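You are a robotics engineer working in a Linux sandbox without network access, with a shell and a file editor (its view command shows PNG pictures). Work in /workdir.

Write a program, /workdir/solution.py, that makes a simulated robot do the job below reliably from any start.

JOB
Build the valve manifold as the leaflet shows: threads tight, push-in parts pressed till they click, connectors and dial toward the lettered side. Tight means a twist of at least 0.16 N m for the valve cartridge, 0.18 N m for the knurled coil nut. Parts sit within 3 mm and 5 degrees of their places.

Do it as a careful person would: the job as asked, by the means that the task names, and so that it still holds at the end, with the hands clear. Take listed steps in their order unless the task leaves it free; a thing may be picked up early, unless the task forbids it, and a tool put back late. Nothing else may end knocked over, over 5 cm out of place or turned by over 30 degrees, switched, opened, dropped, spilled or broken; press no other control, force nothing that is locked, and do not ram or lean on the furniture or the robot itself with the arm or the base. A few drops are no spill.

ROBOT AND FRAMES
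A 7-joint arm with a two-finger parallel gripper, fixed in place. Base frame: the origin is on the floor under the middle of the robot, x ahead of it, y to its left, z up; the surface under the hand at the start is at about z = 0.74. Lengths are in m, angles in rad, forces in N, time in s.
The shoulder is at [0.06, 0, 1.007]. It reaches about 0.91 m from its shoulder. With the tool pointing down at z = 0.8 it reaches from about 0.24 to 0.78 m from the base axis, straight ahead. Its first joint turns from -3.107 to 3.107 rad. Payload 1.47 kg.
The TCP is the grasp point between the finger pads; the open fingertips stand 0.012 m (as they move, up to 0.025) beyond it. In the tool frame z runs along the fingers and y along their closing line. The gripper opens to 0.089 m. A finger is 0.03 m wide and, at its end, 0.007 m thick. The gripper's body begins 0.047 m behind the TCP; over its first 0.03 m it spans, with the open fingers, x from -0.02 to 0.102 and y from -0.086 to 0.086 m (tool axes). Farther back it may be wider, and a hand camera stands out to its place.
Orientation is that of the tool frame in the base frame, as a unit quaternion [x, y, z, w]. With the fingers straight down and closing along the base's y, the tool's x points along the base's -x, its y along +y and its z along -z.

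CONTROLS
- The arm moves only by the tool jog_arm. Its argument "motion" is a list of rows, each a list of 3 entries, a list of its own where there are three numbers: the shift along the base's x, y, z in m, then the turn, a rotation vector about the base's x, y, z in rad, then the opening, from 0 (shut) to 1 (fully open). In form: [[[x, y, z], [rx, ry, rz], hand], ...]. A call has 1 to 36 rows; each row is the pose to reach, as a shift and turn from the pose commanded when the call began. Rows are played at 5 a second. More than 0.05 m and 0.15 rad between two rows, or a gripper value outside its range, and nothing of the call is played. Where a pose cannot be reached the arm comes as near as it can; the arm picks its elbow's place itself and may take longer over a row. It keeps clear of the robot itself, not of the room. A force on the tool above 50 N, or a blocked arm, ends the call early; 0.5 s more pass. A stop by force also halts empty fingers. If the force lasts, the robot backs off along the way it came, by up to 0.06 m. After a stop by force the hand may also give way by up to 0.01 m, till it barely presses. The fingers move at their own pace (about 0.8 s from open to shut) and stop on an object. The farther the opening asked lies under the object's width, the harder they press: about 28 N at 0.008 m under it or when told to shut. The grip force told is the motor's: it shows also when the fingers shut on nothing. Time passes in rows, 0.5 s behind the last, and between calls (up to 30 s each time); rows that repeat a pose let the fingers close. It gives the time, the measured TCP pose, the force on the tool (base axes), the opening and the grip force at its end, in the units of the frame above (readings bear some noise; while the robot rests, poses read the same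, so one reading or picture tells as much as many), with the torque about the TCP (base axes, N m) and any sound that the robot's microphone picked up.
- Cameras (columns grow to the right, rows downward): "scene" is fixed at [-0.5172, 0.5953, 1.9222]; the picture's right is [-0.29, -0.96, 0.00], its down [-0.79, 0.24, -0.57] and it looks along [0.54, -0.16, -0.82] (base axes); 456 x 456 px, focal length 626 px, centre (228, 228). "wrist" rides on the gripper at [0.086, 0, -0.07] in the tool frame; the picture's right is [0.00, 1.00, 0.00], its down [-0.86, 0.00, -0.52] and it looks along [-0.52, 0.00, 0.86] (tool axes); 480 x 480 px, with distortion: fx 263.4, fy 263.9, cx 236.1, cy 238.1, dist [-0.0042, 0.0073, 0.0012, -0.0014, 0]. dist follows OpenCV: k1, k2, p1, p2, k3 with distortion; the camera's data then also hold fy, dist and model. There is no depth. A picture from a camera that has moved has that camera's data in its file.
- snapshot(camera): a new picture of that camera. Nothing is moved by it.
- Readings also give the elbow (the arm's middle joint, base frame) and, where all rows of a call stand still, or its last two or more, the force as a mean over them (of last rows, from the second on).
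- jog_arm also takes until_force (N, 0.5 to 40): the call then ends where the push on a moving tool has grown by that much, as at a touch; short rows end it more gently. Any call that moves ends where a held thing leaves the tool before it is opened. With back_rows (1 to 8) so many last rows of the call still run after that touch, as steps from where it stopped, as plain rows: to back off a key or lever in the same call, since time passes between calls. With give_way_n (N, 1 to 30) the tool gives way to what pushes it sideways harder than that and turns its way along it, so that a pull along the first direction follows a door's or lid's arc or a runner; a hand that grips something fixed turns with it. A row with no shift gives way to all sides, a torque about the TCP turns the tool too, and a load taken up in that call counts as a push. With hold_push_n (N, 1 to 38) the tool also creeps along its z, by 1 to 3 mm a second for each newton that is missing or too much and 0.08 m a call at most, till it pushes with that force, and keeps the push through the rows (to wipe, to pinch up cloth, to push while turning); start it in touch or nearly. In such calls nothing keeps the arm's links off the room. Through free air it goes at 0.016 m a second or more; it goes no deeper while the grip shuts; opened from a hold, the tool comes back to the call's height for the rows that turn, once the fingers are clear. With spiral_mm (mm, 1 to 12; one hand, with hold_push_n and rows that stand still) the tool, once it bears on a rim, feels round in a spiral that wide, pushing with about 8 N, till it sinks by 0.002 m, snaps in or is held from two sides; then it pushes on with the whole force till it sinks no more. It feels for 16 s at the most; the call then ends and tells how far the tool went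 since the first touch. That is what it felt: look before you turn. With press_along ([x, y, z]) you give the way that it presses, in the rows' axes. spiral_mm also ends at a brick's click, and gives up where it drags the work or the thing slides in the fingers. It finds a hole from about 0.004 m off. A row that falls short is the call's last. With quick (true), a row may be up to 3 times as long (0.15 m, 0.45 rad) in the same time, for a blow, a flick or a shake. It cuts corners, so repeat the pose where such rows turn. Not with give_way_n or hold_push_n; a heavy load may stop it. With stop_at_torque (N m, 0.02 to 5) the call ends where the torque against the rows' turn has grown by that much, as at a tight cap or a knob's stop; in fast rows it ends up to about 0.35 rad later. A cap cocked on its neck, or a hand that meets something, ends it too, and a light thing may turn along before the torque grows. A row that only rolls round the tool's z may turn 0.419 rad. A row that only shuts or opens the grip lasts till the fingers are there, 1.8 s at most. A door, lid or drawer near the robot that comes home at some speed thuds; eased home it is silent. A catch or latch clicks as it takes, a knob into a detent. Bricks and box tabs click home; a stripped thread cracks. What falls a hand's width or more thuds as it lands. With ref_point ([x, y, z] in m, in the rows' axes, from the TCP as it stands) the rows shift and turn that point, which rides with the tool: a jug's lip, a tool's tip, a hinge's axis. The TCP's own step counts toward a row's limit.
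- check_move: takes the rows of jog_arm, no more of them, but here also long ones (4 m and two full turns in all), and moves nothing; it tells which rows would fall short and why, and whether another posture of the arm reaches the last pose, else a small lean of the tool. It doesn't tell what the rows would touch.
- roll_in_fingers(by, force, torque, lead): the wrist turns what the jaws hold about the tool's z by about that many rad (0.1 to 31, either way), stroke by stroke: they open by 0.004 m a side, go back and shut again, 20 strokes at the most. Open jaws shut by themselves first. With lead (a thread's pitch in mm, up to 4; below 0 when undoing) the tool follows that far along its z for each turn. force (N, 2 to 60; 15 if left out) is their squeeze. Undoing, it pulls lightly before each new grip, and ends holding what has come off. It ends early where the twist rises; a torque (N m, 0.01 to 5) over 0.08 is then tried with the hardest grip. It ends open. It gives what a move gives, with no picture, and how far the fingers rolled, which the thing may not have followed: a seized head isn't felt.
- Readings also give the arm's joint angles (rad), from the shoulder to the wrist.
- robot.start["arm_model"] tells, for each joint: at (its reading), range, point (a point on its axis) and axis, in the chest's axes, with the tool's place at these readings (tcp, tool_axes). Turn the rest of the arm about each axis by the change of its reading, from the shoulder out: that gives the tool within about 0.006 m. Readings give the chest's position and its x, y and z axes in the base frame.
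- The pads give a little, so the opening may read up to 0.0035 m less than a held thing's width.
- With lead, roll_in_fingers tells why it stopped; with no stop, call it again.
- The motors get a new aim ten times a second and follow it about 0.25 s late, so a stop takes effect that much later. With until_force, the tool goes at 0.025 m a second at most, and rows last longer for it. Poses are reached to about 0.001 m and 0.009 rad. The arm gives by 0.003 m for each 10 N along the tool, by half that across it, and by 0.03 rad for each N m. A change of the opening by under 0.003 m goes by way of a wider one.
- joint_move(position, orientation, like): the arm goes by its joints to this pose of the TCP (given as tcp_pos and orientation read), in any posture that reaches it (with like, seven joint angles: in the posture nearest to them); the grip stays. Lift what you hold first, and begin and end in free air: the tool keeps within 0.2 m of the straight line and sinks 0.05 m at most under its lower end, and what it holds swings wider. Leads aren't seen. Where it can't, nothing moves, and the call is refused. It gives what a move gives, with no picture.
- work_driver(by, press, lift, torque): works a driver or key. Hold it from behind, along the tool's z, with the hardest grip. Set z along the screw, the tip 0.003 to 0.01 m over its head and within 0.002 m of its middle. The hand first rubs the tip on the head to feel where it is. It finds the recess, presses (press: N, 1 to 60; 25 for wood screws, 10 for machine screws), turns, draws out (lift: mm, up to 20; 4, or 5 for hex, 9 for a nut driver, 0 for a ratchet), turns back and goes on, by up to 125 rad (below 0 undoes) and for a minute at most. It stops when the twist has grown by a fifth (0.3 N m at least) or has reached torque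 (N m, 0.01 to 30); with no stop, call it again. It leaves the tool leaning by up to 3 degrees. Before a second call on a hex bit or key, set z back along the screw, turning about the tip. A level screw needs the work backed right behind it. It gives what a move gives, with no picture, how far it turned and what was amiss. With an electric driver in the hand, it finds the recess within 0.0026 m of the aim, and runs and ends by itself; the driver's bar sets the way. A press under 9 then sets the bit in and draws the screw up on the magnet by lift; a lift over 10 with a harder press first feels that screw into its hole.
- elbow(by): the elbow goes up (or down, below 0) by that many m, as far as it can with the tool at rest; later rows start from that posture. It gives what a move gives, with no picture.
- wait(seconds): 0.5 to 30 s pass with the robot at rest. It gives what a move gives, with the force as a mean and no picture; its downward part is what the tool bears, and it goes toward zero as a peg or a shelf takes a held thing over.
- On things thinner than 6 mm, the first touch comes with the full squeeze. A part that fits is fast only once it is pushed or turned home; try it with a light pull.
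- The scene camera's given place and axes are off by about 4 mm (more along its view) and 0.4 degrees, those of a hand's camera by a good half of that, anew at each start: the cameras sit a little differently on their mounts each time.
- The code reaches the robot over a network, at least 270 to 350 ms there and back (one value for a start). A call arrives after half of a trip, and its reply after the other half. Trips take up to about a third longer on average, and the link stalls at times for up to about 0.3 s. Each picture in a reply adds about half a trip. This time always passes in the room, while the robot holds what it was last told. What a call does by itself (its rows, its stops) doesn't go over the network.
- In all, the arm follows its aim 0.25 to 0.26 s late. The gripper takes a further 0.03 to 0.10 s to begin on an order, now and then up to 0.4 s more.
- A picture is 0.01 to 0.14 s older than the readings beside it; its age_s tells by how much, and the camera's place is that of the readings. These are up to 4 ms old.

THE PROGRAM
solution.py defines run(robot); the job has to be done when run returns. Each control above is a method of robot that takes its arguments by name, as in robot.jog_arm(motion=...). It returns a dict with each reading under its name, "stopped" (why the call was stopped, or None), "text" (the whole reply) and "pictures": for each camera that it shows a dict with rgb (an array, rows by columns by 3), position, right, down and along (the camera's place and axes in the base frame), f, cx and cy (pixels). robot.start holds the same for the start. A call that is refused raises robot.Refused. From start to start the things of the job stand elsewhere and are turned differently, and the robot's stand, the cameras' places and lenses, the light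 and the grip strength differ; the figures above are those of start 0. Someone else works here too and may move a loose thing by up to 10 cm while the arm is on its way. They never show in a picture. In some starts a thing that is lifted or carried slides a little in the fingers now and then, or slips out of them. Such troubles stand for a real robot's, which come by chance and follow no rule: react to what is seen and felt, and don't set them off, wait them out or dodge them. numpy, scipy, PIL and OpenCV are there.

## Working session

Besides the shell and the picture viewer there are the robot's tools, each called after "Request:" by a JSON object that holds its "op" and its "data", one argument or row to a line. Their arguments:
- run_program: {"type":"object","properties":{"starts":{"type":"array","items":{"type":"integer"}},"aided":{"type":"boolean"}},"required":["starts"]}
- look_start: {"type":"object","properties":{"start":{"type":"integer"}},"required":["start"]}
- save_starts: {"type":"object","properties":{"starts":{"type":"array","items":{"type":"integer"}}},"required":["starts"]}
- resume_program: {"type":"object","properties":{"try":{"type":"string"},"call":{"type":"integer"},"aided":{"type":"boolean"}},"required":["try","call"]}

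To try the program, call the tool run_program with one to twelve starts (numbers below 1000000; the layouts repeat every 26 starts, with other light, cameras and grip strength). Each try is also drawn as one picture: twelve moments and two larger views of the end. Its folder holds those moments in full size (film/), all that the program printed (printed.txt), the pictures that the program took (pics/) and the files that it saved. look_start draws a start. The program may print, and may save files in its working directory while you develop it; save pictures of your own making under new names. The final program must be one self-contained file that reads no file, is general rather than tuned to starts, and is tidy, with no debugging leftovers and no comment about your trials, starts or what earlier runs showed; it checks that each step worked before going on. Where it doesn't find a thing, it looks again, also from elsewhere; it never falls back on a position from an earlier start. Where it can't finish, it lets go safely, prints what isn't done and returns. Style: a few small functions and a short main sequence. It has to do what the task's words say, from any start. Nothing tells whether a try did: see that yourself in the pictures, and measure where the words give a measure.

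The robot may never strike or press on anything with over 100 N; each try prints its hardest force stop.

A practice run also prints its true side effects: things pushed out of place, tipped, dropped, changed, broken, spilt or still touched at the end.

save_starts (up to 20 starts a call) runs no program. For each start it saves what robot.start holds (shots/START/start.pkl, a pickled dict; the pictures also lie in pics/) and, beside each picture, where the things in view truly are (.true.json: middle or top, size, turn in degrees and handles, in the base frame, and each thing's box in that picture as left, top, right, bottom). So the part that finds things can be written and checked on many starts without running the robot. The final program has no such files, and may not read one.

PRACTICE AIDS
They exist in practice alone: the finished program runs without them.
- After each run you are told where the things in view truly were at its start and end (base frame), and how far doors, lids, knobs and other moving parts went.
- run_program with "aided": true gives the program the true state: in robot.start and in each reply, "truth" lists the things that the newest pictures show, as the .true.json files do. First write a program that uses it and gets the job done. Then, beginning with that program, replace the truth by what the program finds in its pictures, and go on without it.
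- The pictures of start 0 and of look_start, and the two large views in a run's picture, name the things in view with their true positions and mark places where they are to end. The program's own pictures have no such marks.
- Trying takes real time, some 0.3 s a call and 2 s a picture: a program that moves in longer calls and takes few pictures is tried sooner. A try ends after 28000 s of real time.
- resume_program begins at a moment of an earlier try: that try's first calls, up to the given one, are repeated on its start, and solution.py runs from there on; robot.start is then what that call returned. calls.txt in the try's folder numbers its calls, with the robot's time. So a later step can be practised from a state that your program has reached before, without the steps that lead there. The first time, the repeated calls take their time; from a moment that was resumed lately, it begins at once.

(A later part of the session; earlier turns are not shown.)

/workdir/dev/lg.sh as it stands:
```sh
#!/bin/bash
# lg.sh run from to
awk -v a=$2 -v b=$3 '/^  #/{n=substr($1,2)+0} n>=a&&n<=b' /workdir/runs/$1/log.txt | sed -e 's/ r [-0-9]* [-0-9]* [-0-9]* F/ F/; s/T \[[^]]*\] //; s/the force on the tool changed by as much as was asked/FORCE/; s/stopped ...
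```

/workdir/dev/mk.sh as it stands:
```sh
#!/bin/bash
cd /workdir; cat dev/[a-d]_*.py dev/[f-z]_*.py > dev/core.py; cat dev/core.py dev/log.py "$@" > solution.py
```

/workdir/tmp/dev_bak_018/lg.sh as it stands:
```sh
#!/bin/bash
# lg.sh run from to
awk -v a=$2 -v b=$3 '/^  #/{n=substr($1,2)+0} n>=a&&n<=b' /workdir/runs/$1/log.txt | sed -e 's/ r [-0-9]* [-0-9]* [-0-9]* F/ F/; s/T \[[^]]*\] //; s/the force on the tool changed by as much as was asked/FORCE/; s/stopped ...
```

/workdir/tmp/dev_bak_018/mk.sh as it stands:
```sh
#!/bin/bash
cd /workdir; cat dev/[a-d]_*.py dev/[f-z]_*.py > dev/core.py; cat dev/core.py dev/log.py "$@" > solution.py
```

```bash
cd /workdir; for f in runs/0{15,16,17,18,19,20,23,25}*/log.txt; do grep -B5 "TROUBLE the part slipped" $f | grep "#" | sed -e 's/ e [-0-9. ]* r [-0-9]* [-0-9]* [-0-9]* F/ F/; s/T \[[^]]*\] //; s/jog<//; s/go<through<//' | cut -c1-200 | sed "s|^|$(basename $(dirname $f)) |"; done 2>/dev/null
```

```text
017_start107   #249 picture look<look_over<look_at_block<follow_block
017_start107   #250  645.8 swing<travel<look<fit [0.5143, 0.1582, 0.9299] F [-0.1, -0.5, -0.8] w 0.0257 28.2  {'stops so far': '1, the hardest at 56 N'}
017_start107   #251  647.3 travel [0.5227, 0.1636, 0.8673] F [6.6, 6.0, 19.1] w 0.0255 27.5  {'stops so far': '1, the hardest at 56 N'}
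017_start107   #252  648.5 travel [0.5073, 0.1564, 0.8365] F [4.0, 5.8, 1.4] w 0.0169 27.7  {'stops so far': '1, the hardest at 56 N'}
017_start110   #502 picture look<pick<fetch<fit
017_start110   #503 1196.9 feel_to<pick<fetch [0.4599, 0.0812, 0.7846] F [-0.5, 0.9, -0.5] w 0.0411 0.0  {'stops so far': 1}
017_start110   #504 1198.3 grip<pick<fetch [0.4599, 0.0811, 0.7848] F [0.11, -0.03, 0.33] w 0.0259 27.1  {'stops so far': 1}
017_start110   #505 1199.9 feel_to<pick<fetch [0.4601, 0.0812, 0.7992] F [1.3, 0.0, -2.3] w 0.0142 27.1  {'stops so far': 1}
017_start110   #506 1201.5 travel [0.4612, 0.0801, 0.9311] F [-0.1, -0.1, -2.0] w 0.0135 26.9  {'stops so far': 1}
018_start115   #116 picture look<pick<fetch<fit
018_start115   #117  236.9 feel_to<pick<fetch [0.1556, 0.405, 0.7838] F [-0.2, 0.0, 0.2] w 0.0408 0.0  
018_start115   #118  238.3 grip<pick<fetch [0.1555, 0.4049, 0.7839] F [-0.03, -0.11, 0.45] w 0.0259 26.9  
018_start115   #119  240.7 feel_to<pick<fetch [0.1551, 0.4041, 0.7988] F [-0.5, 0.1, -0.6] w 0.014 27.0  
018_start115   #120  242.3 travel [0.1546, 0.4045, 0.9306] F [0.2, -0.4, -1.5] w 0.014 26.2  
018_start115   #152 picture look<pick<fetch<fit
018_start115   #153  332.3 feel_to<pick<fetch [0.1543, 0.4037, 0.7852] F [-0.3, -0.5, 0.6] w 0.0411 0.1  
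018_start115   #154  333.8 grip<pick<fetch [0.1542, 0.4035, 0.7851] F [0.15, 0.01, 0.13] w 0.026 26.6  
018_start115   #155  335.4 feel_to<pick<fetch [0.1545, 0.404, 0.8002] F [-0.5, 0.2, -0.7] w 0.026 27.0  
018_start115   #156  337.1 travel [0.1533, 0.4045, 0.93] F [0.1, 0.7, -0.2] w 0.0001 16.2  
018_start115   #188  422.4 feel_to<pick<fetch [0.2894, 0.763, 0.7747] F [0.8, 0.1, 0.2] w 0.0409 0.1  
018_start115   #189  423.8 grip<pick<fetch [0.2895, 0.7631, 0.7758] F [-0.18, -0.03, -0.05] w 0.026 27.5  
018_start115   #190  425.5 feel_to<pick<fetch [0.2887, 0.7619, 0.791] F [0.4, 0.3, -0.2] w 0.026 27.0  
018_start115   #191  427.6 travel [0.2876, 0.7611, 0.9564] F [0.0, -0.7, -0.7] w 0.0 18.1 stopped in row 5: the held thing left the tool 
019_start115   #336  821.1 feel_to<pick<make_ready [0.4616, 0.0818, 0.7669] F [-0.3, 0.1, 0.1] w 0.0448 0.3  
019_start115   #337  822.5 grip<pick<make_ready [0.4614, 0.0819, 0.7671] F [0.02, 0.15, 0.15] w 0.0302 26.8  
019_start115   #338  824.2 feel_to<pick<make_ready [0.4609, 0.082, 0.7825] F [0.3, 0.5, 0.3] w 0.0302 27.0  
019_start115   #339  826.3 travel [0.4602, 0.0814, 0.9661] F [-0.6, 0.6, -0.6] w 0.0 21.5 stopped in row 5: the held thing left the tool 
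019_start115   #506 1277.5 feel_to<pick<make_ready [0.256, 0.8114, 0.7629] F [-0.3, 0.0, 1.1] w 0.0889 0.0  
019_start115   #507 1279.4 grip<pick<make_ready [0.255, 0.8115, 0.7638] F [0.06, 0.01, -0.09] w 0.077 27.6  
019_start115   #508 1281.0 feel_to<pick<make_ready [0.2553, 0.8114, 0.7786] F [-0.7, -0.3, -1.6] w 0.077 27.0  
019_start115   #509 1282.5 travel [0.2557, 0.8065, 0.8214] F [0.0, 0.4, -4.4] w 0.0148 2.4 stopped in row 4: the held thing left the tool 
020_start105   #669 1593.6 feel_to<pick<fetch [0.307, 0.6383, 0.7975] F [0.3, -0.5, -0.3] w 0.0582 0.0  
020_start105   #670 1595.5 grip<pick<fetch [0.3072, 0.6383, 0.7981] F [-0.12, -0.63, 1.34] w 0.0421 28.2  
020_start105   #671 1597.2 feel_to<pick<fetch [0.3068, 0.6384, 0.8116] F [0.1, -0.3, -0.5] w 0.0421 27.7  
020_start105   #672 1599.2 travel [0.309, 0.6369, 0.931] F [0.6, 0.6, -0.7] w 0.0001 19.8 stopped in row 3: the held thing left the tool 
020_start105   #673 1601.6 note<go<through [0.309, 0.6369, 0.9307] F [0.13, -0.01, 0.09] w 0.0001 20.7  
020_start105   #733 1711.5 feel_to<pick<fetch [0.598, 0.2402, 0.797] F [0.7, 0.2, 0.5] w 0.0574 0.0  
020_start105   #734 1712.9 grip<pick<fetch [0.598, 0.2403, 0.7973] F [0.3, 0.3, -0.02] w 0.0418 27.8  
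020_start105   #735 1714.5 feel_to<pick<fetch [0.599, 0.2408, 0.8124] F [0.2, -0.6, 0.0] w 0.0418 28.1  
020_start105   #736 1716.9 travel [0.5977, 0.2385, 0.9291] F [-0.5, -0.4, 0.4] w 0.0 15.1 stopped in row 3: the held thing left the tool {'heard': 'thud'}
020_start105   #737 1719.2 note<go<through [0.5977, 0.2385, 0.9292] F [0.06, 0.24, 0.04] w 0.0 15.4  
020_start112   #41   97.8 travel [0.3547, 0.3296, 0.9312] F [0.3, -0.6, -1.4] w 0.0166 27.9  
020_start112   #42 picture look<look_over<look_at_block<follow_block
020_start112   #43  100.7 travel [0.3554, 0.4374, 0.9281] F [0.0, -0.3, -0.2] w 0.0 22.4 stopped in row 3: the held thing left the tool {'heard': 'thud'}
020_start112   #44  103.0 note<go<through [0.3554, 0.4373, 0.928] F [0.02, 0.13, -0.07] w 0.0 22.6  
023_start130   #305  751.2 grip<pick<make_ready [0.1721, 0.704, 0.7704] F [0.15, 0.03, 0.1] w 0.0211 28.4  
023_start130   #306  752.9 feel_to<pick<make_ready [0.1702, 0.7037, 0.785] F [-0.7, 0.3, -0.8] w 0.0211 27.4  
023_start130   #307  754.5 travel [0.1705, 0.7048, 0.9352] F [0.5, 0.5, -2.0] w 0.0002 23.2  
023_start130   #308  756.9 note<go<through [0.1706, 0.7049, 0.9361] F [-0.18, 0.05, -0.02] w 0.0002 23.1  
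023_start131   #710 1905.3 feel_to<pick<fetch [0.1988, 0.4628, 0.7777] F [0.8, -0.1, -0.6] w 0.0357 0.0  
023_start131   #711 1906.8 grip<pick<fetch [0.199, 0.4623, 0.7777] F [-0.03, -0.01, 0.16] w 0.0208 27.7  
023_start131   #712 1908.4 feel_to<pick<fetch [0.1989, 0.4623, 0.793] F [-0.3, 0.3, -0.3] w 0.0208 28.1  
023_start131   #713 1910.6 travel [0.1989, 0.463, 0.9308] F [0.4, -0.2, -0.9] w 0.0 22.4 stopped in row 4: the held thing left the tool 
023_start131   #714 1912.9 note<go<through [0.1989, 0.4629, 0.9308] F [-0.03, -0.13, 0.1] w 0.0 22.6  
```

```bash
cd /workdir; dev/mk.sh
```

```text
(no output)
```

Request:
{"op": "run_program", "data": {
  "starts": [140,141,142,143,144,145],
  "aided": true
}}

```text
start 140: the program ran to its end; ended at 1877 s after 775 calls; force stops 0; side effects: none; picture: runs/026_start140/film.png
truly, at the start (base frame, m): gauze strainer middle [0.719, 0.254, 0.749], turned 72.0 degrees; solenoid coil middle [0.285, 0.232, 0.76], turned 143.0 degrees; gauze strainer middle [0.663, 0.099, 0.749], turned -6.0 degrees; solenoid coil middle [0.577, 0.296, 0.76], turned 123.0 degrees; steel poppet middle [0.332, 0.189, 0.751], turned 47.0 degrees; steel poppet middle [0.385, 0.245, 0.751], turned 72.0 degrees; valve cartridge middle [0.349, 0.573, 0.778], turned -165.0 degrees; knurled coil nut middle [0.322, 0.304, 0.747], turned -118.0 degrees; coil connector middle [0.517, 0.222, 0.757], turned 38.0 degrees; valve cartridge middle [0.053, 0.733, 0.778], turned -164.0 degrees; knurled coil nut middle [0.607, 0.139, 0.747], turned -123.0 degrees; coil connector middle [0.562, 0.09, 0.757], turned -85.0 degrees; brass bung middle [0.194, 0.633, 0.752], turned 127.0 degrees; brass bung middle [0.257,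 0.284, 0.752], turned -90.0 degrees; red dust stopper middle [0.299, 0.602, 0.751], turned -64.0 degrees; red dust stopper middle [0.1, 0.473, 0.751], turned 31.0 degrees
truly, at the end (base frame, m): solenoid coil middle [0.345, 0.424, 0.814], turned -46.0 degrees; solenoid coil middle [0.398, 0.368, 0.814], turned -45.0 degrees; valve cartridge middle [0.356, 0.434, 0.804], turned -164.0 degrees; knurled coil nut middle [0.408, 0.379, 0.842], turned -6.0 degrees; coil connector middle [0.331, 0.41, 0.832], turned 134.0 degrees; valve cartridge middle [0.408, 0.379, 0.804], turned 106.0 degrees; knurled coil nut middle [0.356, 0.434, 0.842], turned -144.0 degrees; coil connector middle [0.384, 0.354, 0.832], turned -46.0 degrees; brass bung middle [0.429, 0.269, 0.784], turned 115.0 degrees; brass bung middle [0.397, 0.302, 0.784], turned -101.0 degrees; red dust stopper middle [0.333, 0.368, 0.785], turned -65.0 degrees; red dust stopper middle [0.365, 0.335, 0.785], turned -12.0 degrees; red dust stopper middle [0.301, 0.401, 0.785], turned 156.0 degrees; small pressure gauge middle [0.464, 0.322, 0.803], turned -45.0 degrees; machined manifold block middle [0.39, 0.358, 0.761], turned -46.0 degrees; leaflet middle [0.594, 0.568, 0.873], turned -48.0 degrees
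put down strainer(0.7198 0.2536 0.749 yaw 23 tilt 0) 41
put down cartridge(0.0539 0.7334 0.778 yaw 76 tilt 0) 169
cartridge 6 # 205 Trouble: the cartridge does not go in.
put down cartridge(0.1408 0.4016 0.778 yaw 21 tilt 0) 205
put down nut(0.3227 0.3043 0.747 yaw 84 tilt 0) 584
The manifold is built.
clock 1876.9 calls 775 MB 255 cpu 131

start 141: the program ran to its end; ended at 1860 s after 793 calls; force stops 0; side effects: none; picture: runs/026_start141/film.png
truly, at the start (base frame, m): gauze strainer middle [0.71, 0.117, 0.749], turned 155.0 degrees; solenoid coil middle [0.362, 0.217, 0.76], turned -175.0 degrees; gauze strainer middle [0.252, 0.186, 0.749], turned 29.0 degrees; solenoid coil middle [0.591, 0.146, 0.76], turned 26.0 degrees; steel poppet middle [0.298, 0.642, 0.751], turned 159.0 degrees; steel poppet middle [0.267, 0.248, 0.751], turned -142.0 degrees; valve cartridge middle [0.29, 0.77, 0.778], turned -96.0 degrees; knurled coil nut middle [0.698, 0.038, 0.747], turned 116.0 degrees; coil connector middle [0.248, 0.387, 0.757], turned -133.0 degrees; valve cartridge middle [0.156, 0.405, 0.778], turned -112.0 degrees; knurled coil nut middle [0.503, 0.219, 0.747], turned 88.0 degrees; coil connector middle [0.527, 0.459, 0.757], turned 149.0 degrees; brass bung middle [0.493, 0.489, 0.752], turned -113.0 degrees; brass bung middle [0.544, 0.375, 0.752], turned 155.0 degrees; red dust stopper middle [0.038, 0.697, 0.749], turned 50.0 degrees; red dust stopper middle [0.223, 0.607, 0.751], turned 77.0 degrees
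truly, at the end (base frame, m): solenoid coil middle [0.347, 0.428, 0.814], turned -45.0 degrees; solenoid coil middle [0.401, 0.374, 0.814], turned -45.0 degrees; valve cartridge middle [0.411, 0.385, 0.804], turned -104.0 degrees; knurled coil nut middle [0.411, 0.385, 0.842], turned 92.0 degrees; coil connector middle [0.387, 0.36, 0.832], turned 135.0 degrees; valve cartridge middle [0.358, 0.439, 0.804], turned -125.0 degrees; knurled coil nut middle [0.358, 0.439, 0.842], turned 63.0 degrees; coil connector middle [0.333, 0.414, 0.832], turned 135.0 degrees; brass bung middle [0.433, 0.275, 0.784], turned -74.0 degrees; brass bung middle [0.401, 0.307, 0.784], turned 169.0 degrees; red dust stopper middle [0.369, 0.34, 0.785], turned -140.0 degrees; red dust stopper middle [0.304, 0.405, 0.785], turned 87.0 degrees; red dust stopper middle [0.336, 0.372, 0.785], turned -39.0 degrees; small pressure gauge middle [0.468, 0.328, 0.803], turned -55.0 degrees; machined manifold block middle [0.393, 0.364, 0.761], turned -45.0 degrees; leaflet middle [0.575, 0.662, 0.873], turned -41.0 degrees
put down strainer(0.2526 0.1856 0.749 yaw 76 tilt 0) 38
put down cartridge(0.2903 0.7709 0.778 yaw 143 tilt 0) 157
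poppet 4 # 247 Trouble: the part is no longer where it was.
put down stopper(0.0405 0.6946 0.749 yaw 119 tilt 90) 455
put down stopper(-0.0445 0.5805 0.749 yaw -20 tilt 90) 478
put down connector(0.2481 0.3865 0.757 yaw 138 tilt 0) 685
The manifold is built.
clock 1859.8 calls 793 MB 255 cpu 126

start 142: the program ran to its end; ended at 1850 s after 791 calls; force stops 0; side effects: none; picture: runs/026_start142/film.png
truly, at the start (base frame, m): gauze strainer middle [0.79, 0.109, 0.749], turned 2.0 degrees; solenoid coil middle [0.595, 0.494, 0.76], turned 46.0 degrees; gauze strainer middle [0.515, 0.175, 0.749], turned 119.0 degrees; solenoid coil middle [0.691, 0.144, 0.76], turned 56.0 degrees; steel poppet middle [0.387, 0.356, 0.751], turned 148.0 degrees; steel poppet middle [0.395, 0.254, 0.751], turned -75.0 degrees; valve cartridge middle [0.211, 0.449, 0.778], turned -137.0 degrees; knurled coil nut middle [0.575, 0.323, 0.747], turned 60.0 degrees; coil connector middle [0.372, 0.312, 0.757], turned 44.0 degrees; valve cartridge middle [0.406, 0.711, 0.778], turned 120.0 degrees; knurled coil nut middle [0.542, 0.125, 0.747], turned 63.0 degrees; coil connector middle [0.708, 0.416, 0.757], turned 75.0 degrees; brass bung middle [0.277, 0.42, 0.752], turned -6.0 degrees; brass bung middle [0.399, 0.636, 0.752], turned -1.0 degrees; red dust stopper middle [0.111, 0.583, 0.751], turned 19.0 degrees; red dust stopper middle [0.153, 0.554, 0.751], turned -37.0 degrees
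truly, at the end (base frame, m): solenoid coil middle [0.471, 0.446, 0.814], turned -45.0 degrees; solenoid coil middle [0.417, 0.5, 0.814], turned -45.0 degrees; valve cartridge middle [0.428, 0.51, 0.804], turned -154.0 degrees; knurled coil nut middle [0.428, 0.51, 0.842], turned 24.0 degrees; coil connector middle [0.403, 0.485, 0.832], turned 135.0 degrees; valve cartridge middle [0.481, 0.456, 0.804], turned 76.0 degrees; knurled coil nut middle [0.481, 0.456, 0.842], turned 23.0 degrees; coil connector middle [0.457, 0.432, 0.833], turned -45.0 degrees; brass bung middle [0.472, 0.378, 0.784], turned -17.0 degrees; brass bung middle [0.504, 0.346, 0.784], turned 30.0 degrees; red dust stopper middle [0.439, 0.411, 0.785], turned -19.0 degrees; red dust stopper middle [0.406, 0.443, 0.785], turned -88.0 degrees; red dust stopper middle [0.374, 0.476, 0.785], turned -2.0 degrees; small pressure gauge middle [0.538, 0.4, 0.803], turned -44.0 degrees; machined manifold block middle [0.463, 0.435, 0.761], turned -45.0 degrees; leaflet middle [0.652, 0.699, 0.873], turned -38.0 degrees
put down strainer(0.7896 0.1091 0.749 yaw 57 tilt 0) 69
put down cartridge(0.4062 0.7113 0.778 yaw 2 tilt 0) 160
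bung 4 # 312 Trouble: the part does not come with the fingers.
put down bung(0.4721 0.6078 0.752 yaw 66 tilt 0) 348
put down coil(0.5949 0.4949 0.760 yaw -45 tilt 0) 497
put down connector(0.7076 0.4165 0.757 yaw 165 tilt 0) 725
The manifold is built.
clock 1850.2 calls 791 MB 255 cpu 116

start 143: the program ran to its end; ended at 1826 s after 755 calls; force stops 0; side effects: none; picture: runs/026_start143/film.png
truly, at the start (base frame, m): gauze strainer middle [0.657, -0.171, 0.749], turned -144.0 degrees; solenoid coil middle [0.687, 0.045, 0.76], turned -65.0 degrees; gauze strainer middle [0.392, -0.026, 0.749], turned -145.0 degrees; solenoid coil middle [0.578, -0.132, 0.76], turned 41.0 degrees; steel poppet middle [0.468, 0.221, 0.751], turned -102.0 degrees; steel poppet middle [0.44, 0.182, 0.751], turned 42.0 degrees; valve cartridge middle [0.356, 0.374, 0.778], turned -92.0 degrees; knurled coil nut middle [0.345, 0.15, 0.747], turned 122.0 degrees; coil connector middle [0.405, 0.069, 0.757], turned 123.0 degrees; valve cartridge middle [0.73, 0.388, 0.778], turned 44.0 degrees; knurled coil nut middle [0.479, -0.377, 0.747], turned -165.0 degrees; coil connector middle [0.456, -0.11, 0.757], turned 151.0 degrees; brass bung middle [0.416, 0.266, 0.752], turned -21.0 degrees; brass bung middle [0.353, 0.302, 0.752], turned 171.0 degrees; red dust stopper middle [0.528, 0.53, 0.751], turned -28.0 degrees; red dust stopper middle [0.606, 0.252, 0.75], turned 80.0 degrees
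truly, at the end (base frame, m): solenoid coil middle [0.548, 0.158, 0.814], turned -90.0 degrees; solenoid coil middle [0.548, 0.082, 0.814], turned -89.0 degrees; valve cartridge middle [0.563, 0.158, 0.804], turned -131.0 degrees; knurled coil nut middle [0.563, 0.158, 0.842], turned 51.0 degrees; coil connector middle [0.528, 0.158, 0.832], turned 90.0 degrees; valve cartridge middle [0.563, 0.082, 0.804], turned 12.0 degrees; knurled coil nut middle [0.563, 0.082, 0.842], turned -166.0 degrees; coil connector middle [0.528, 0.082, 0.832], turned 90.0 degrees; brass bung middle [0.501, 0.034, 0.784], turned -32.0 degrees; brass bung middle [0.501, -0.012, 0.784], turned 124.0 degrees; red dust stopper middle [0.501, 0.126, 0.785], turned -152.0 degrees; red dust stopper middle [0.501, 0.08, 0.785], turned 135.0 degrees; red dust stopper middle [0.501, 0.172, 0.785], turned -81.0 degrees; small pressure gauge middle [0.563, 0.002, 0.803], turned -90.0 degrees; machined manifold block middle [0.535, 0.08, 0.761], turned -90.0 degrees; leaflet middle [0.843, 0.122, 0.873], turned -89.0 degrees
put down cartridge(0.7298 0.3878 0.778 yaw -14 tilt 0) 135
put down stopper(0.5273 0.5299 0.751 yaw 44 tilt 0) 352
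put down stopper(0.6057 0.2516 0.749 yaw -13 tilt 90) 405
drag stopper(0.5018 -0.2216 0.752 yaw 51 tilt 180) 420
put down stopper(0.5042 -0.2155 0.749 yaw -36 tilt 90) 443
put down gauge(0.4619 0.5578 0.773 yaw 47 tilt 0) 720
The manifold is built.
clock 1825.8 calls 755 MB 255 cpu 118

start 144: the program ran to its end; ended at 1844 s after 751 calls; force stops 0; side effects: none; picture: runs/026_start144/film.png
truly, at the start (base frame, m): gauze strainer middle [0.441, 0.189, 0.749], turned 170.0 degrees; solenoid coil middle [0.635, 0.248, 0.76], turned 16.0 degrees; gauze strainer middle [0.618, 0.326, 0.749], turned -33.0 degrees; solenoid coil middle [0.824, 0.052, 0.76], turned 8.0 degrees; steel poppet middle [0.418, 0.237, 0.751], turned 94.0 degrees; steel poppet middle [0.263, 0.665, 0.751], turned -12.0 degrees; valve cartridge middle [0.343, 0.614, 0.778], turned -142.0 degrees; knurled coil nut middle [0.669, 0.069, 0.747], turned -26.0 degrees; coil connector middle [0.642, -0.046, 0.757], turned 44.0 degrees; valve cartridge middle [0.148, 0.44, 0.778], turned -116.0 degrees; knurled coil nut middle [0.635, 0.135, 0.747], turned -172.0 degrees; coil connector middle [0.498, 0.168, 0.757], turned 4.0 degrees; brass bung middle [0.322, 0.296, 0.752], turned 7.0 degrees; brass bung middle [0.066, 0.568, 0.752], turned 96.0 degrees; red dust stopper middle [0.211, 0.378, 0.751], turned 52.0 degrees; red dust stopper middle [0.17, 0.714, 0.751], turned 87.0 degrees
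truly, at the end (base frame, m): solenoid coil middle [0.418, 0.428, 0.814], turned -45.0 degrees; solenoid coil middle [0.471, 0.374, 0.814], turned -45.0 degrees; valve cartridge middle [0.428, 0.438, 0.804], turned -165.0 degrees; knurled coil nut middle [0.481, 0.385, 0.842], turned -45.0 degrees; coil connector middle [0.457, 0.36, 0.832], turned 135.0 degrees; valve cartridge middle [0.481, 0.385, 0.804], turned -156.0 degrees; knurled coil nut middle [0.428, 0.438, 0.842], turned 163.0 degrees; coil connector middle [0.404, 0.414, 0.832], turned -45.0 degrees; brass bung middle [0.471, 0.307, 0.784], turned -8.0 degrees; brass bung middle [0.504, 0.274, 0.784], turned 29.0 degrees; red dust stopper middle [0.374, 0.405, 0.785], turned 27.0 degrees; red dust stopper middle [0.439, 0.339, 0.785], turned 41.0 degrees; red dust stopper middle [0.407, 0.372, 0.785], turned -78.0 degrees; small pressure gauge middle [0.538, 0.328, 0.803], turned -46.0 degrees; machined manifold block middle [0.463, 0.363, 0.761], turned -45.0 degrees; leaflet middle [0.55, 0.635, 0.873], turned -50.0 degrees
bung 4 # 266 Trouble: the part does not come with the fingers.
put down stopper(0.2258 0.7392 0.751 yaw 30 tilt 0) 370
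put down stopper(0.1701 0.7140 0.751 yaw 154 tilt 0) 426
put down coil(0.8247 0.0526 0.760 yaw -83 tilt 0) 513
The manifold is built.
clock 1843.3 calls 751 MB 255 cpu 102

start 145: the program ran to its end; ended at 1727 s after 742 calls; force stops 0; side effects: none; picture: runs/026_start145/film.png
truly, at the start (base frame, m): gauze strainer middle [0.395, -0.214, 0.749], turned -24.0 degrees; solenoid coil middle [0.402, -0.377, 0.76], turned 138.0 degrees; gauze strainer middle [0.344, -0.034, 0.749], turned 6.0 degrees; solenoid coil middle [0.611, -0.016, 0.76], turned -180.0 degrees; steel poppet middle [0.33, -0.015, 0.751], turned 28.0 degrees; steel poppet middle [0.519, 0.501, 0.751], turned -159.0 degrees; valve cartridge middle [0.616, 0.295, 0.778], turned -152.0 degrees; knurled coil nut middle [0.376, -0.125, 0.747], turned 74.0 degrees; coil connector middle [0.33, -0.231, 0.757], turned 119.0 degrees; valve cartridge middle [0.309, 0.251, 0.778], turned 94.0 degrees; knurled coil nut middle [0.31, -0.418, 0.747], turned -127.0 degrees; coil connector middle [0.477, -0.247, 0.757], turned 37.0 degrees; brass bung middle [0.536, 0.331, 0.752], turned 40.0 degrees; brass bung middle [0.301, 0.199, 0.752], turned 166.0 degrees; red dust stopper middle [0.346, 0.152, 0.751], turned 82.0 degrees; red dust stopper middle [0.383, 0.221, 0.751], turned -61.0 degrees
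truly, at the end (base frame, m): solenoid coil middle [0.498, 0.032, 0.814], turned -90.0 degrees; solenoid coil middle [0.498, 0.108, 0.814], turned -90.0 degrees; valve cartridge middle [0.513, 0.032, 0.804], turned 179.0 degrees; knurled coil nut middle [0.513, 0.108, 0.842], turned 49.0 degrees; coil connector middle [0.478, 0.032, 0.832], turned 90.0 degrees; valve cartridge middle [0.513, 0.108, 0.804], turned 57.0 degrees; knurled coil nut middle [0.513, 0.032, 0.842], turned -132.0 degrees; coil connector middle [0.478, 0.108, 0.832], turned 90.0 degrees; brass bung middle [0.451, -0.062, 0.784], turned 28.0 degrees; brass bung middle [0.451, -0.016, 0.784], turned 132.0 degrees; red dust stopper middle [0.451, 0.122, 0.785], turned 62.0 degrees; red dust stopper middle [0.451, 0.076, 0.785], turned -49.0 degrees; red dust stopper middle [0.451, 0.03, 0.785], turned 102.0 degrees; small pressure gauge middle [0.513, -0.048, 0.803], turned -89.0 degrees; machined manifold block middle [0.485, 0.03, 0.761], turned -90.0 degrees; leaflet middle [0.789, 0.107, 0.873], turned -80.0 degrees
survey differs ['poppet'] lack []
put down poppet(0.3309 -0.0154 0.751 yaw 10 tilt 0) 166
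put down stopper(0.4020 0.4843 0.749 yaw 50 tilt 90) 387
put down stopper(0.5998 -0.1603 0.749 yaw 32 tilt 90) 411
put down gauge(0.3528 0.4687 0.750 yaw 110 tilt 90) 681
put down gauge(0.3601 -0.1806 0.750 yaw -101 tilt 90) 704
The manifold is built.
clock 1726.6 calls 742 MB 256 cpu 104
```

```bash
cd /workdir; awk '/FIT gauge/{p=1} p' runs/026_start141/log.txt | sed -e 's/the force on the tool changed by as much as was asked/FORCE/; s/stopped in row/row/; s/jog<//; s/go<through<//' | cut -c1-230
```

```text
FIT gauge 7
  #764 1801.7 travel [0.3845, 0.3589, 0.93] e -0.2 0.2 -0.2 r -3 7 3 F [0.2, 0.9, -0.6] T [0.02, -0.03, 0.0] w 0.0409 0.1  
  #765 1805.2 bend<go<swing<travel [0.178, 0.3368, 0.9305] e -0.2 -0.2 0.5 r 2 2 -2 F [-0.5, 0.6, 0.1] T [0.0, -0.02, 0.01] w 0.0409 0.1  
  #766 1806.7 travel [0.1788, 0.3371, 0.883] e 0.6 0.1 0.0 r 0 0 -2 F [0.7, 0.7, -0.1] T [-0.04, 0.0, 0.01] w 0.0409 0.0  
  #767 picture look<look_closely<inspect<find
  #768 1808.7 travel [0.1785, 0.3373, 0.9307] e 0.3 0.3 0.7 r 2 -2 -2 F [-0.6, 0.1, -0.5] T [-0.01, 0.03, 0.01] w 0.0409 0.0  
  #769 1815.0 bend<go<swing<travel [0.1783, 0.3371, 0.9302] e 0.1 0.1 0.2 r 2 -1 2 F [-0.2, 0.3, -0.4] T [0.0, 0.0, -0.03] w 0.0409 0.0  
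  #770 1816.5 travel [0.178, 0.3372, 0.8829] e -0.2 0.2 -0.1 r 0 -3 4 F [-0.1, -0.9, 0.5] T [-0.03, 0.02, 0.02] w 0.0409 0.0  
  #771 picture look<look_closely<inspect<find
INSPECT gauge(0.1782 0.3370 0.773 yaw 179 tilt 0) 2 -> gauge(0.1775 0.3377 0.773 yaw -174 tilt 0) 
PICK gauge(0.1775 0.3377 0.773 yaw -174 tilt 0) width 0.043 play 0.006 lean 0.00 to gauge(0.4679 0.3281 0.803 yaw -135 tilt 0)
  #772 1820.7 grip<pick<fetch [0.1781, 0.3373, 0.883] e -0.1 0.3 0.0 r 2 -1 4 F [0.04, 0.05, 0.08] T [0.0, 0.01, 0.0] w 0.058 0.2  
  #773 1821.9 travel [0.178, 0.3373, 0.9313] e -0.2 0.3 1.3 r 3 -2 4 F [-0.3, -1.3, -0.4] T [-0.05, -0.03, 0.02] w 0.058 0.0  
  #774 1824.4 bend<go<swing<travel [0.1778, 0.3377, 0.9303] e 0.3 0.0 0.3 r 0 0 0 F [-0.5, -0.1, -0.1] T [0.02, 0.03, 0.0] w 0.058 0.1  
  #775 1825.8 travel [0.1779, 0.3376, 0.8576] e 0.4 -0.1 0.0 r 0 0 -2 F [0.2, -0.2, 0.4] T [-0.04, 0.01, 0.01] w 0.058 0.0  
  #776 picture look<look_closely<pick<fetch
  #777 1830.2 feel_to<pick<fetch [0.1781, 0.338, 0.7983] e 0.2 0.3 0.7 r 0 0 -2 F [0.1, -0.2, 0.4] T [-0.02, -0.02, -0.01] w 0.058 0.1  
  #778 1832.2 grip<pick<fetch [0.1781, 0.3379, 0.7984] e 0.2 0.2 0.8 r 0 0 -2 F [-0.28, 0.03, 0.38] T [0.01, -0.01, -0.01] w 0.0447 27.6  
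  #779 1833.8 feel_to<pick<fetch [0.178, 0.3375, 0.8128] e 0.1 -0.2 0.2 r 0 0 -2 F [0.0, -0.1, -1.4] T [-0.03, 0.0, -0.01] w 0.0447 27.5  
  #780 1835.3 travel [0.1784, 0.3376, 0.9286] e 0.5 -0.1 -1.4 r -0 2 -2 F [0.0, -0.6, -0.8] T [-0.02, 0.01, 0.02] w 0.0447 27.7  
  #781 1837.5 bend<go<swing<travel [0.3595, 0.3299, 0.9322] e 0.5 0.1 0.2 r -3 -3 3 F [-1.0, 0.4, -0.6] T [-0.01, 0.02, -0.03] w 0.0447 27.8  
  #782 picture look<look_over<look_at_block<follow_block
BLOCK moved 0.5 -0.3 -0.08 block(0.3932 0.3631 0.761 yaw -45 tilt 0) 
  #783 1840.5 travel [0.4678, 0.3273, 0.9304] e -0.4 -0.3 0.4 r 4 -0 -0 F [0.4, 0.7, 0.3] T [0.0, 0.01, -0.02] w 0.0447 27.7  
  #784 1842.8 travel [0.4688, 0.328, 0.8797] e 0.6 0.4 -0.7 r 3 -1 -0 F [0.4, 0.1, -0.7] T [0.0, -0.02, 0.01] w 0.0447 27.5  
  #785 picture fit
  #786 1845.7 feel_to<feel_in<fit [0.4684, 0.3278, 0.8446] e 0.2 0.2 0.2 r 3 -1 -0 F [-1.1, 0.5, -1.0] T [-0.01, -0.02, 0.01] w 0.0447 28.0  
  #787 1847.2 feel_to<feel_in<fit [0.4687, 0.3271, 0.84] e 0.7 -0.3 11.6 r 4 -0 -0 F [0.0, -0.1, 1.1] T [-0.02, 0.02, -0.03] w 0.0447 27.1 row 3: FORCE 
  #788 1849.3 feel_to<feel_in<fit [0.4675, 0.3286, 0.8293] e -1.2 1.5 0.9 r 3 3 3 F [-2.0, 1.4, 2.2] T [0.06, 0.16, -0.02] w 0.0447 27.4  
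  #789 1851.8 push<press_home<fit [0.4679, 0.3282, 0.828] e 0.0 0.0 0.0 r 0 0 0 F [-2.72, -0.89, 11.58] T [0.01, 0.07, -0.08] w 0.0444 26.3  {'heard': 'snap'}
  #790 1854.2 push<press_home<fit [0.4679, 0.3283, 0.828] e 0.0 0.0 0.0 r 0 0 0 F [2.27, 1.39, 2.49] T [0.0, -0.01, -0.02] w 0.0444 26.7  
  #791 1855.6 grip<press_home<fit [0.4661, 0.3289, 0.827] e -1.8 0.6 -1.0 r -2 -5 6 F [0.85, 0.15, -0.05] T [0.0, 0.02, -0.01] w 0.0579 0.1  
  #792 1857.1 go<rise<press_home [0.4664, 0.3289, 0.8475] e -1.5 0.6 -0.5 r -2 -5 8 F [0.7, -0.1, 1.0] T [0.02, -0.01, -0.02] w 0.0579 0.0  
DONE gauge 7 cpu 3.5
  #793 1859.8 go<rise<withdraw [0.466, 0.3288, 1.0007] e -0.4 -0.1 0.7 r -2 -5 9 F [-0.1, -0.7, -0.1] T [0.02, -0.02, 0.05] w 0.0579 0.0  
```

```bash
cd /workdir; dev/lg.sh 026_start140 186 206 260; cat dev/t16.py dev/t18.py
```

```text
  #186  436.2 travel [0.1425, 0.3981, 0.9309] e 2.5 -1.9 0.9 F [-0.4, 0.2, 0.8] w 0.0291 0.1  
  #187  440.2 bend<go<swing<travel [0.1411, 0.4011, 0.93] e 0.3 -0.5 0.0 F [-0.9, -0.3, -0.1] w 0.0291 0.1  
  #188  441.6 travel [0.1389, 0.4035, 0.8567] e -1.9 1.9 -0.3 F [0.2, 1.0, 0.0] w 0.0291 0.0  
  #189 picture look<look_closely<pick<fetch
  #190  446.0 feel_to<pick<fetch [0.1409, 0.4009, 0.7968] e 0.1 -0.2 -0.2 F [-0.2, -0.8, -0.7] w 0.0291 0.1  
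  #191  447.4 grip<pick<fetch [0.1408, 0.4008, 0.7968] e 0.0 -0.3 -0.2 F [-0.4, 0.21, 0.05] w 0.0135 27.8  
  #192  449.1 feel_to<pick<fetch [0.1397, 0.3997, 0.8131] e -1.1 -1.4 1.1 F [-0.3, 0.8, -0.7] w 0.0135 27.3  
  #193  450.7 travel [0.1405, 0.4013, 0.9311] e -0.3 0.2 1.1 F [-0.3, -0.7, -0.6] w 0.0135 28.2  
  #194  453.1 bend<go<swing<travel [0.3593, 0.3305, 0.9312] e -0.3 0.3 -0.8 F [0.2, 0.3, -0.9] w 0.0135 27.9  
  #195 picture look<look_over<look_at_block<follow_block
BLOCK moved 0.3 -0.2 -0.03 block(0.3937 0.3638 0.761 yaw -45 tilt 0) 
  #196  455.9 travel [0.4136, 0.384, 0.9309] e 1.7 -0.7 0.9 F [0.1, -0.4, -0.9] w 0.0135 27.8  
  #197  457.3 travel [0.4138, 0.3845, 0.8781] e 1.9 -0.2 -0.7 F [0.3, 0.1, -0.9] w 0.0135 27.5  
  #198 picture fit
  #199  460.3 feel_to<feel_in<fit [0.4107, 0.3847, 0.8518] e -1.2 -0.0 9.0 F [0.8, 0.2, -1.2] w 0.0135 28.1 row 8: FORCE 
  #200  462.0 feel_to<feel_in<fit [0.4119, 0.3858, 0.8415] e -1.2 1.0 18.7 F [-0.9, 0.9, -0.5] w 0.0135 27.6 row 4: FORCE 
  #201  463.5 feel_to<feel_in<fit [0.412, 0.3858, 0.8415] e 0.1 0.0 18.7 F [-1.7, 1.3, 0.0] w 0.0135 27.6 row 3: FORCE 
  #202  470.3 feel_in<fit [0.4111, 0.3844, 0.8415] e 0.0 0.0 0.0 F [-1.72, 0.24, 6.16] w 0.0135 27.8 row 4: it sank and bears again, or is held from two sides {'the tool went since the first touch': [-0.0007, -0.0012, 0.0]}
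  #203  471.8 feel_to<feel_in<fit [0.4111, 0.3844, 0.8415] e 0.0 0.0 18.7 F [-2.3, -2.8, 1.6] w 0.0135 27.6 row 3: FORCE 
  #204  480.5 feel_in<fit [0.4101, 0.3828, 0.8413] e 0.0 0.0 0.0 F [-0.08, -1.21, 6.11] w 0.0135 28.0 row 4: it sank and bears again, or is held from two sides {'the tool went since the first touch': [-0.001, -0.0017, -0.0001]}
  #205  482.1 feel_to<feel_in<fit [0.4101, 0.3828, 0.8413] e 0.0 0.0 18.5 F [0.1, -0.4, 1.1] w 0.0135 28.0 row 4: FORCE 
TROUBLE the cartridge does not go in
PUT cartridge(0.1408 0.4016 0.778 yaw 21 tilt 0)
  #206  484.3 travel [0.4092, 0.3841, 0.931] e -0.9 1.3 -0.5 F [0.4, -0.1, 0.2] w 0.0135 27.8  
exec(open('/workdir/dev/rec.py').read())
for run in sys.argv[1:]:
    d=load(run); print(run,end=': ')
    for r in d['rec']:
        if r['truth'] and r['who'] in('look<fit','fit'):
            k=r['step'][0]; t=tool_pose(r['reply']); th=Thing(k,t@np.linalg.inv(r['hold']))
            c=[u for u in r['truth'] if u['name'].endswith(k)]
            if c:
                u=min(c,key=lambda u:distance(u['centre'],th.middle)); e=1000*(u['centre']-th.middle)@t[:3,:3]
                if abs(e).max()>1.2 or u['tilt']>1: print(f"#{r['n']}",k[:5],e.round(1),'tilt',u['tilt'],end='; ')
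                else: print('.',end='')
    print()
exec(open('/workdir/dev/rec.py').read())
d=load(sys.argv[1]); ns=list(map(int,sys.argv[2:])); ims=[]
for r in d['rec']:
    if r['n'] in ns:
        im=np.clip(pic(r)['rgb']*1.5,0,255).astype(np.uint8); cv2.putText(im,str(r['n']),(5,20),0,.7,(255,255,0),2); ims.append(im)
cv2.imwrite('tmp/a.png',tile(ims,min(3,len(ims)) if len(ims)!=4 else 2))
```

```bash
cd /workdir; python dev/t18.py 026_start141 767 771 776 785; grep -h "INSPECT gauge\|PICK gauge" runs/026*/log.txt runs/025*/log.txt runs/020*/log.txt | cut -c1-170; for r in runs/026* runs/025* runs/020*; do awk '/FIT gauge/{p=1} /FIT [a-f,h-z]/{p=0} p' $r/log.txt | grep "feel_to<pick" | tail -1 | grep -o " w [0-9.]*"; done; cat dev/t24.py dev/rec.py
```

```text
INSPECT gauge(0.4680 0.4459 0.773 yaw 105 tilt 0) 2 -> gauge(0.4657 0.4445 0.773 yaw 100 tilt 0) 
PICK gauge(0.4657 0.4445 0.773 yaw 100 tilt 0) width 0.043 play 0.006 lean 0.00 to gauge(0.4651 0.3216 0.803 yaw -136 tilt 0)
INSPECT gauge(0.1782 0.3370 0.773 yaw 179 tilt 0) 2 -> gauge(0.1775 0.3377 0.773 yaw -174 tilt 0) 
PICK gauge(0.1775 0.3377 0.773 yaw -174 tilt 0) width 0.043 play 0.006 lean 0.00 to gauge(0.4679 0.3281 0.803 yaw -135 tilt 0)
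INSPECT gauge(0.2752 0.5110 0.773 yaw 117 tilt 0) 2 -> gauge(0.2714 0.5102 0.773 yaw 121 tilt 0) 
PICK gauge(0.2714 0.5102 0.773 yaw 121 tilt 0) width 0.043 play 0.006 lean 0.00 to gauge(0.5380 0.3998 0.803 yaw -135 tilt 0)
INSPECT gauge(0.4609 0.5597 0.773 yaw 52 tilt 0) 2 -> gauge(0.4619 0.5578 0.773 yaw 47 tilt 0) 
PICK gauge(0.4619 0.5578 0.773 yaw 47 tilt 0) width 0.043 play 0.006 lean 0.00 to gauge(0.6400 -0.1400 0.773 yaw 46 tilt 0)
INSPECT gauge(0.6400 -0.1400 0.773 yaw 46 tilt 0) 2 -> gauge(0.6383 -0.1395 0.773 yaw 49 tilt 0) 
PICK gauge(0.6383 -0.1395 0.773 yaw 49 tilt 0) width 0.043 play 0.006 lean 0.00 to gauge(0.5622 0.0024 0.803 yaw 180 tilt 0)
INSPECT gauge(0.3888 0.5157 0.773 yaw 166 tilt 0) 2 -> gauge(0.3885 0.5161 0.773 yaw 166 tilt 0) 
PICK gauge(0.3885 0.5161 0.773 yaw 166 tilt 0) width 0.043 play 0.006 lean 0.00 to gauge(0.5384 0.3277 0.803 yaw -135 tilt 0)
INSPECT gauge(0.3518 0.4695 0.750 yaw 110 tilt 90) 2 -> gauge(0.3528 0.4687 0.750 yaw 110 tilt 90) 
PICK gauge(0.3528 0.4687 0.750 yaw 110 tilt 90) width 0.043 play 0.006 lean 0.00 to gauge(0.3600 -0.1800 0.750 yaw -101 tilt 90)
INSPECT gauge(0.3600 -0.1800 0.750 yaw -101 tilt 90) 2 -> gauge(0.3601 -0.1806 0.750 yaw -101 tilt 90) 
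PICK gauge(0.3601 -0.1806 0.750 yaw -101 tilt 90) width 0.043 play 0.006 lean -0.44 to gauge(0.4600 -0.2800 0.773 yaw 145 tilt 0)
INSPECT gauge(0.4600 -0.2800 0.773 yaw 145 tilt 0) 2 -> gauge(0.4575 -0.2790 0.773 yaw 143 tilt 0) 
PICK gauge(0.4575 -0.2790 0.773 yaw 143 tilt 0) width 0.043 play 0.006 lean 0.00 to gauge(0.5127 -0.0483 0.803 yaw -180 tilt 0)
INSPECT gauge(0.3087 0.6383 0.773 yaw -68 tilt 0) 2 -> gauge(0.3057 0.6368 0.773 yaw -62 tilt 0) 
PICK gauge(0.3057 0.6368 0.773 yaw -62 tilt 0) width 0.043 play 0.006 lean 0.00 to gauge(0.5026 0.3638 0.803 yaw -135 tilt 0)
INSPECT gauge(0.4317 0.4006 0.773 yaw 72 tilt 0) 2 -> gauge(0.4312 0.4004 0.773 yaw 67 tilt 0) true [0.431, 0.4, 0.773] yaw 159.0 tilt 0 err 0.2 0.4
PICK gauge(0.4312 0.4004 0.773 yaw 67 tilt 0) width 0.043 play 0.006 lean 0.00 to gauge(0.6125 0.0026 0.803 yaw 180 tilt 0)
INSPECT gauge(0.3090 0.6389 0.773 yaw -70 tilt 0) 2 -> gauge(0.3061 0.6376 0.773 yaw -65 tilt 0) 
PICK gauge(0.3061 0.6376 0.773 yaw -65 tilt 0) width 0.043 play 0.006 lean 0.00 to gauge(0.5026 0.3636 0.803 yaw -135 tilt 0)
INSPECT gauge(0.2830 0.6665 0.750 yaw 48 tilt 90) 2 -> gauge(0.2813 0.6660 0.750 yaw 46 tilt 90) 
PICK gauge(0.2813 0.6660 0.750 yaw 46 tilt 90) width 0.043 play 0.006 lean -0.44 to gauge(0.6000 0.2400 0.773 yaw -156 tilt 0)
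INSPECT gauge(0.6000 0.2400 0.773 yaw -156 tilt 0) 2 -> gauge(0.5986 0.2396 0.773 yaw -157 tilt 0) 
PICK gauge(0.5986 0.2396 0.773 yaw -157 tilt 0) width 0.043 play 0.006 lean 0.00 to gauge(0.5026 0.3636 0.803 yaw -135 tilt 0)
INSPECT gauge(0.5311 0.1137 0.750 yaw -44 tilt 90) 2 -> gauge(0.5308 0.1143 0.750 yaw -43 tilt 90) 
PICK gauge(0.5308 0.1143 0.750 yaw -43 tilt 90) width 0.043 play 0.006 lean -0.44 to gauge(0.5400 0.1200 0.773 yaw -166 tilt 0)
INSPECT gauge(0.5400 0.1200 0.773 yaw -166 tilt 0) 2 -> gauge(0.5400 0.1192 0.773 yaw -168 tilt 0) 
PICK gauge(0.5400 0.1192 0.773 yaw -168 tilt 0) width 0.043 play 0.006 lean 0.00 to gauge(0.5026 0.3636 0.803 yaw -135 tilt 0)
INSPECT gauge(-0.0142 0.6975 0.773 yaw 168 tilt 0) 2 -> gauge(-0.0137 0.6962 0.773 yaw 171 tilt 0) 
PICK gauge(-0.0137 0.6962 0.773 yaw 171 tilt 0) width 0.043 play 0.006 lean 0.00 to gauge(0.4324 0.3642 0.803 yaw -135 tilt 0)
INSPECT gauge(0.1074 0.4888 0.773 yaw -165 tilt 0) 2 -> gauge(0.1073 0.4901 0.773 yaw -161 tilt 0) 
PICK gauge(0.1073 0.4901 0.773 yaw -161 tilt 0) width 0.043 play 0.006 lean 0.00 to gauge(0.4668 0.3286 0.803 yaw -135 tilt 0)
INSPECT gauge(0.1837 0.6440 0.750 yaw -58 tilt 90) 2 ->
INSPECT gauge(0.2426 0.6638 0.750 yaw -58 tilt 90) 2 -> gauge(0.2431 0.6639 0.750 yaw -58 tilt 90) 
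PICK gauge(0.2431 0.6639 0.750 yaw -58 tilt 90) width 0.043 play 0.006 lean 0.00 to gauge(0.5800 0.2800 0.750 yaw -90 tilt 90)
INSPECT gauge(0.5800 0.2800 0.750 yaw -90 tilt 90) 2 -> gauge(0.5808 0.2814 0.750 yaw -89 tilt 90) 
PICK gauge(0.5808 0.2814 0.750 yaw -89 tilt 90) width 0.043 play 0.006 lean -0.44 to gauge(0.5800 0.2800 0.773 yaw -152 tilt 0)
INSPECT gauge(0.5800 0.2800 0.773 yaw -152 tilt 0) 2 -> gauge(0.5797 0.2809 0.773 yaw -153 tilt 0) 
PICK gauge(0.5797 0.2809 0.773 yaw -153 tilt 0) width 0.043 play 0.006 lean 0.00 to gauge(0.4322 0.3633 0.803 yaw -135 tilt 0)
 w 0.0419
 w 0.0447
 w 0.042
 w 0.042
 w 0.0419
 w 0.0421
 w 0.0421
 w 0.0419
 w 0.0421
 w 0.0414
 w 0.0421
 w 0.042
exec(open('/workdir/dev/rec.py').read())
np.set_printoptions(precision=3,suppress=True,linewidth=200)
import time
def world(run,n):
    d=load(run); r=[r for r in d['rec'] if r['n']<=n][-1]; T=[Thing(*t) for t in r['things']]
    cell=Cell(Arm(types.SimpleNamespace(start=dict(r['reply'],arm_model=d['model'])))); cell.outline=d['outline']; cell.mount=d['mount']
    cell.furniture=[t for t in T if t.kind in FURNITURE]; cell.block=cell.furniture[0]; cell.loose=[t for t in T if t.kind not in FURNITURE]
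    return cell
if __name__=='__main__':
    c=world('018_start115',285)
    for p in c.loose:
        if p.kind=='cartridge':
            t=time.time(); plan=c.planner(p).rearrange(p,c.outline); print(p.middle,plan and (plan.width,plan.opening,np.arcsin(plan.grasp[2,0]),plan.goal[2,2]),time.time()-t)
            t=time.time(); a,b=c.planner(p).drag(p); print(a[:3,3],(b-a)[:3,3],a[:3,2],time.time()-t)
exec(open('/workdir/dev/core.py').read()); exec(open('/workdir/dev/data.py').read())
import sys,types
def load(run):
    d=pickle.load(open(f'runs/{run}/rec.pkl','rb')); files=sorted(glob.glob(f'runs/{run}/pics/*.png'),key=lambda f:int(os.path.basename(f).split('_')[0]))[2:]
    for r,f in zip(d['rec'],files): r['file']=f
    return d
def pic(r): return dict(r['pic'],rgb=cv2.imread(r['file'])[...,::-1].copy())
def sight(d,r,keep=True):
    s=Sight(pic(r),r['reply'],d['mount'])
    if keep: s.kept_to(d['outline'])
    return s
```

View /workdir/tmp/a.png

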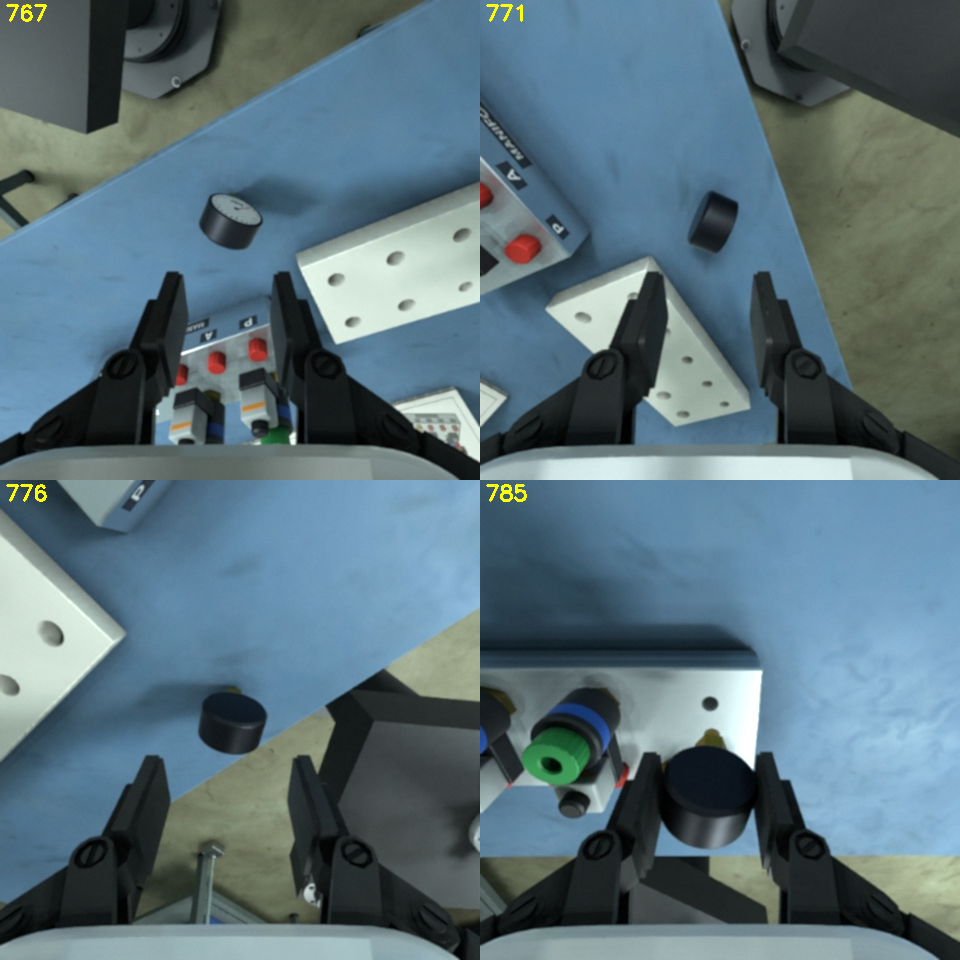

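```bash
cd /workdir; ls tmp pics | head -60; grep -h "PICK gauge" runs/*/log.txt | awk '{for(i=1;i<=NF;i++) if($i=="width") print $(i+1)}' | sort | uniq -c
```

```text
pics:

tmp:
S.pkl
a.png
b.png
dev_bak_018
geo.py
mount0.npy
o1
o2
sets.pkl
world0.pkl
world1.pkl
world10.pkl
world11.pkl
world2.pkl
world3.pkl
world4.pkl
world5.pkl
world6.pkl
world7.pkl
world8.pkl
world9.pkl
     22 0.043
```

```bash
cd /workdir; ls runs | head -20; ls runs/001*/ runs/001*/pics runs/002*/pics | head -60; cat dev/e1.py
```

```text
002_start1
004_start0
005_start0
006_start0
007_start0
008_start1
008_start11
008_start13
008_start15
008_start17
008_start18
008_start2
008_start21
008_start24
008_start4
008_start7
008_start9
009_start4
010_start4
011_start4
runs/002_start1/pics:
000_scene.json
000_scene.png
000_wrist.json
000_wrist.png
def run(robot):
    a=Arm(robot); out=[]
    T=dict(cart=(.231,.682),gauge=(.305,.605),man=(.33,.432),rack=(.091,.628))
    V=dict(cart=[(-1.5,.07,.085),(1.5,.03,.085),(.8,.05,.085)],gauge=[(-2.4,0.0,.085),(-1.5,.07,.085),(1.5,-.04,.085),(2.4,.07,.085),(0,-.03,.085)],
      man=[(0,.04,.14),(-1.57,.04,.14),(1.57,.04,.14),(2.9,.04,.14),(-2.9,-.03,.06),(0,.04,.06)],rack=[(0,.04,.2),(1.57,.04,.2)])
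    for n,xy in T.items():
        t=np.array([*xy,.755 if n!='man' else .78])
        for dy,off,h in V[n]:
            yaw=az(t)+dy
            p=t-off*hv(yaw)+[0,0,h]
            a.go([*a.p[:2],max(a.p[2],.88)]); a.jm([*p[:2],max(p[2],.88)],tool_R(yaw)); a.go(p,tag=n)
            r=a.snap(); out.append((n,r))
    print(r['truth'])
    a.jm([.33,.432,.9],tool_R(az([.33,.432])))
    p0=a.p.copy()
    for d in [(0,0,0),(.001,0,0),(.002,0,0),(.003,0,0),(.004,0,0),(.003,0,0),(.002,0,0),(.001,0,0),(0,0,0),(0,.001,0),(0,.002,0),(0,.003,0),(0,.002,0),(0,.001,0),(0,0,0),(0,0,-.01),(0,0,-.02),(0,0,-.01),(0,0,0)]:
        a.go(p0+d,tag=str(d))
    a.last=robot.wait(seconds=2); a.show('wait')
    for h in [.6,.35,.25,0]:
        a.go(hand=h); out.append(('hand',a.snap()))
    pickle.dump(out,open('e1.pkl','wb'))ls: cannot access 'runs/001*/': No such file or directory
ls: cannot access 'runs/001*/pics': No such file or directory
```

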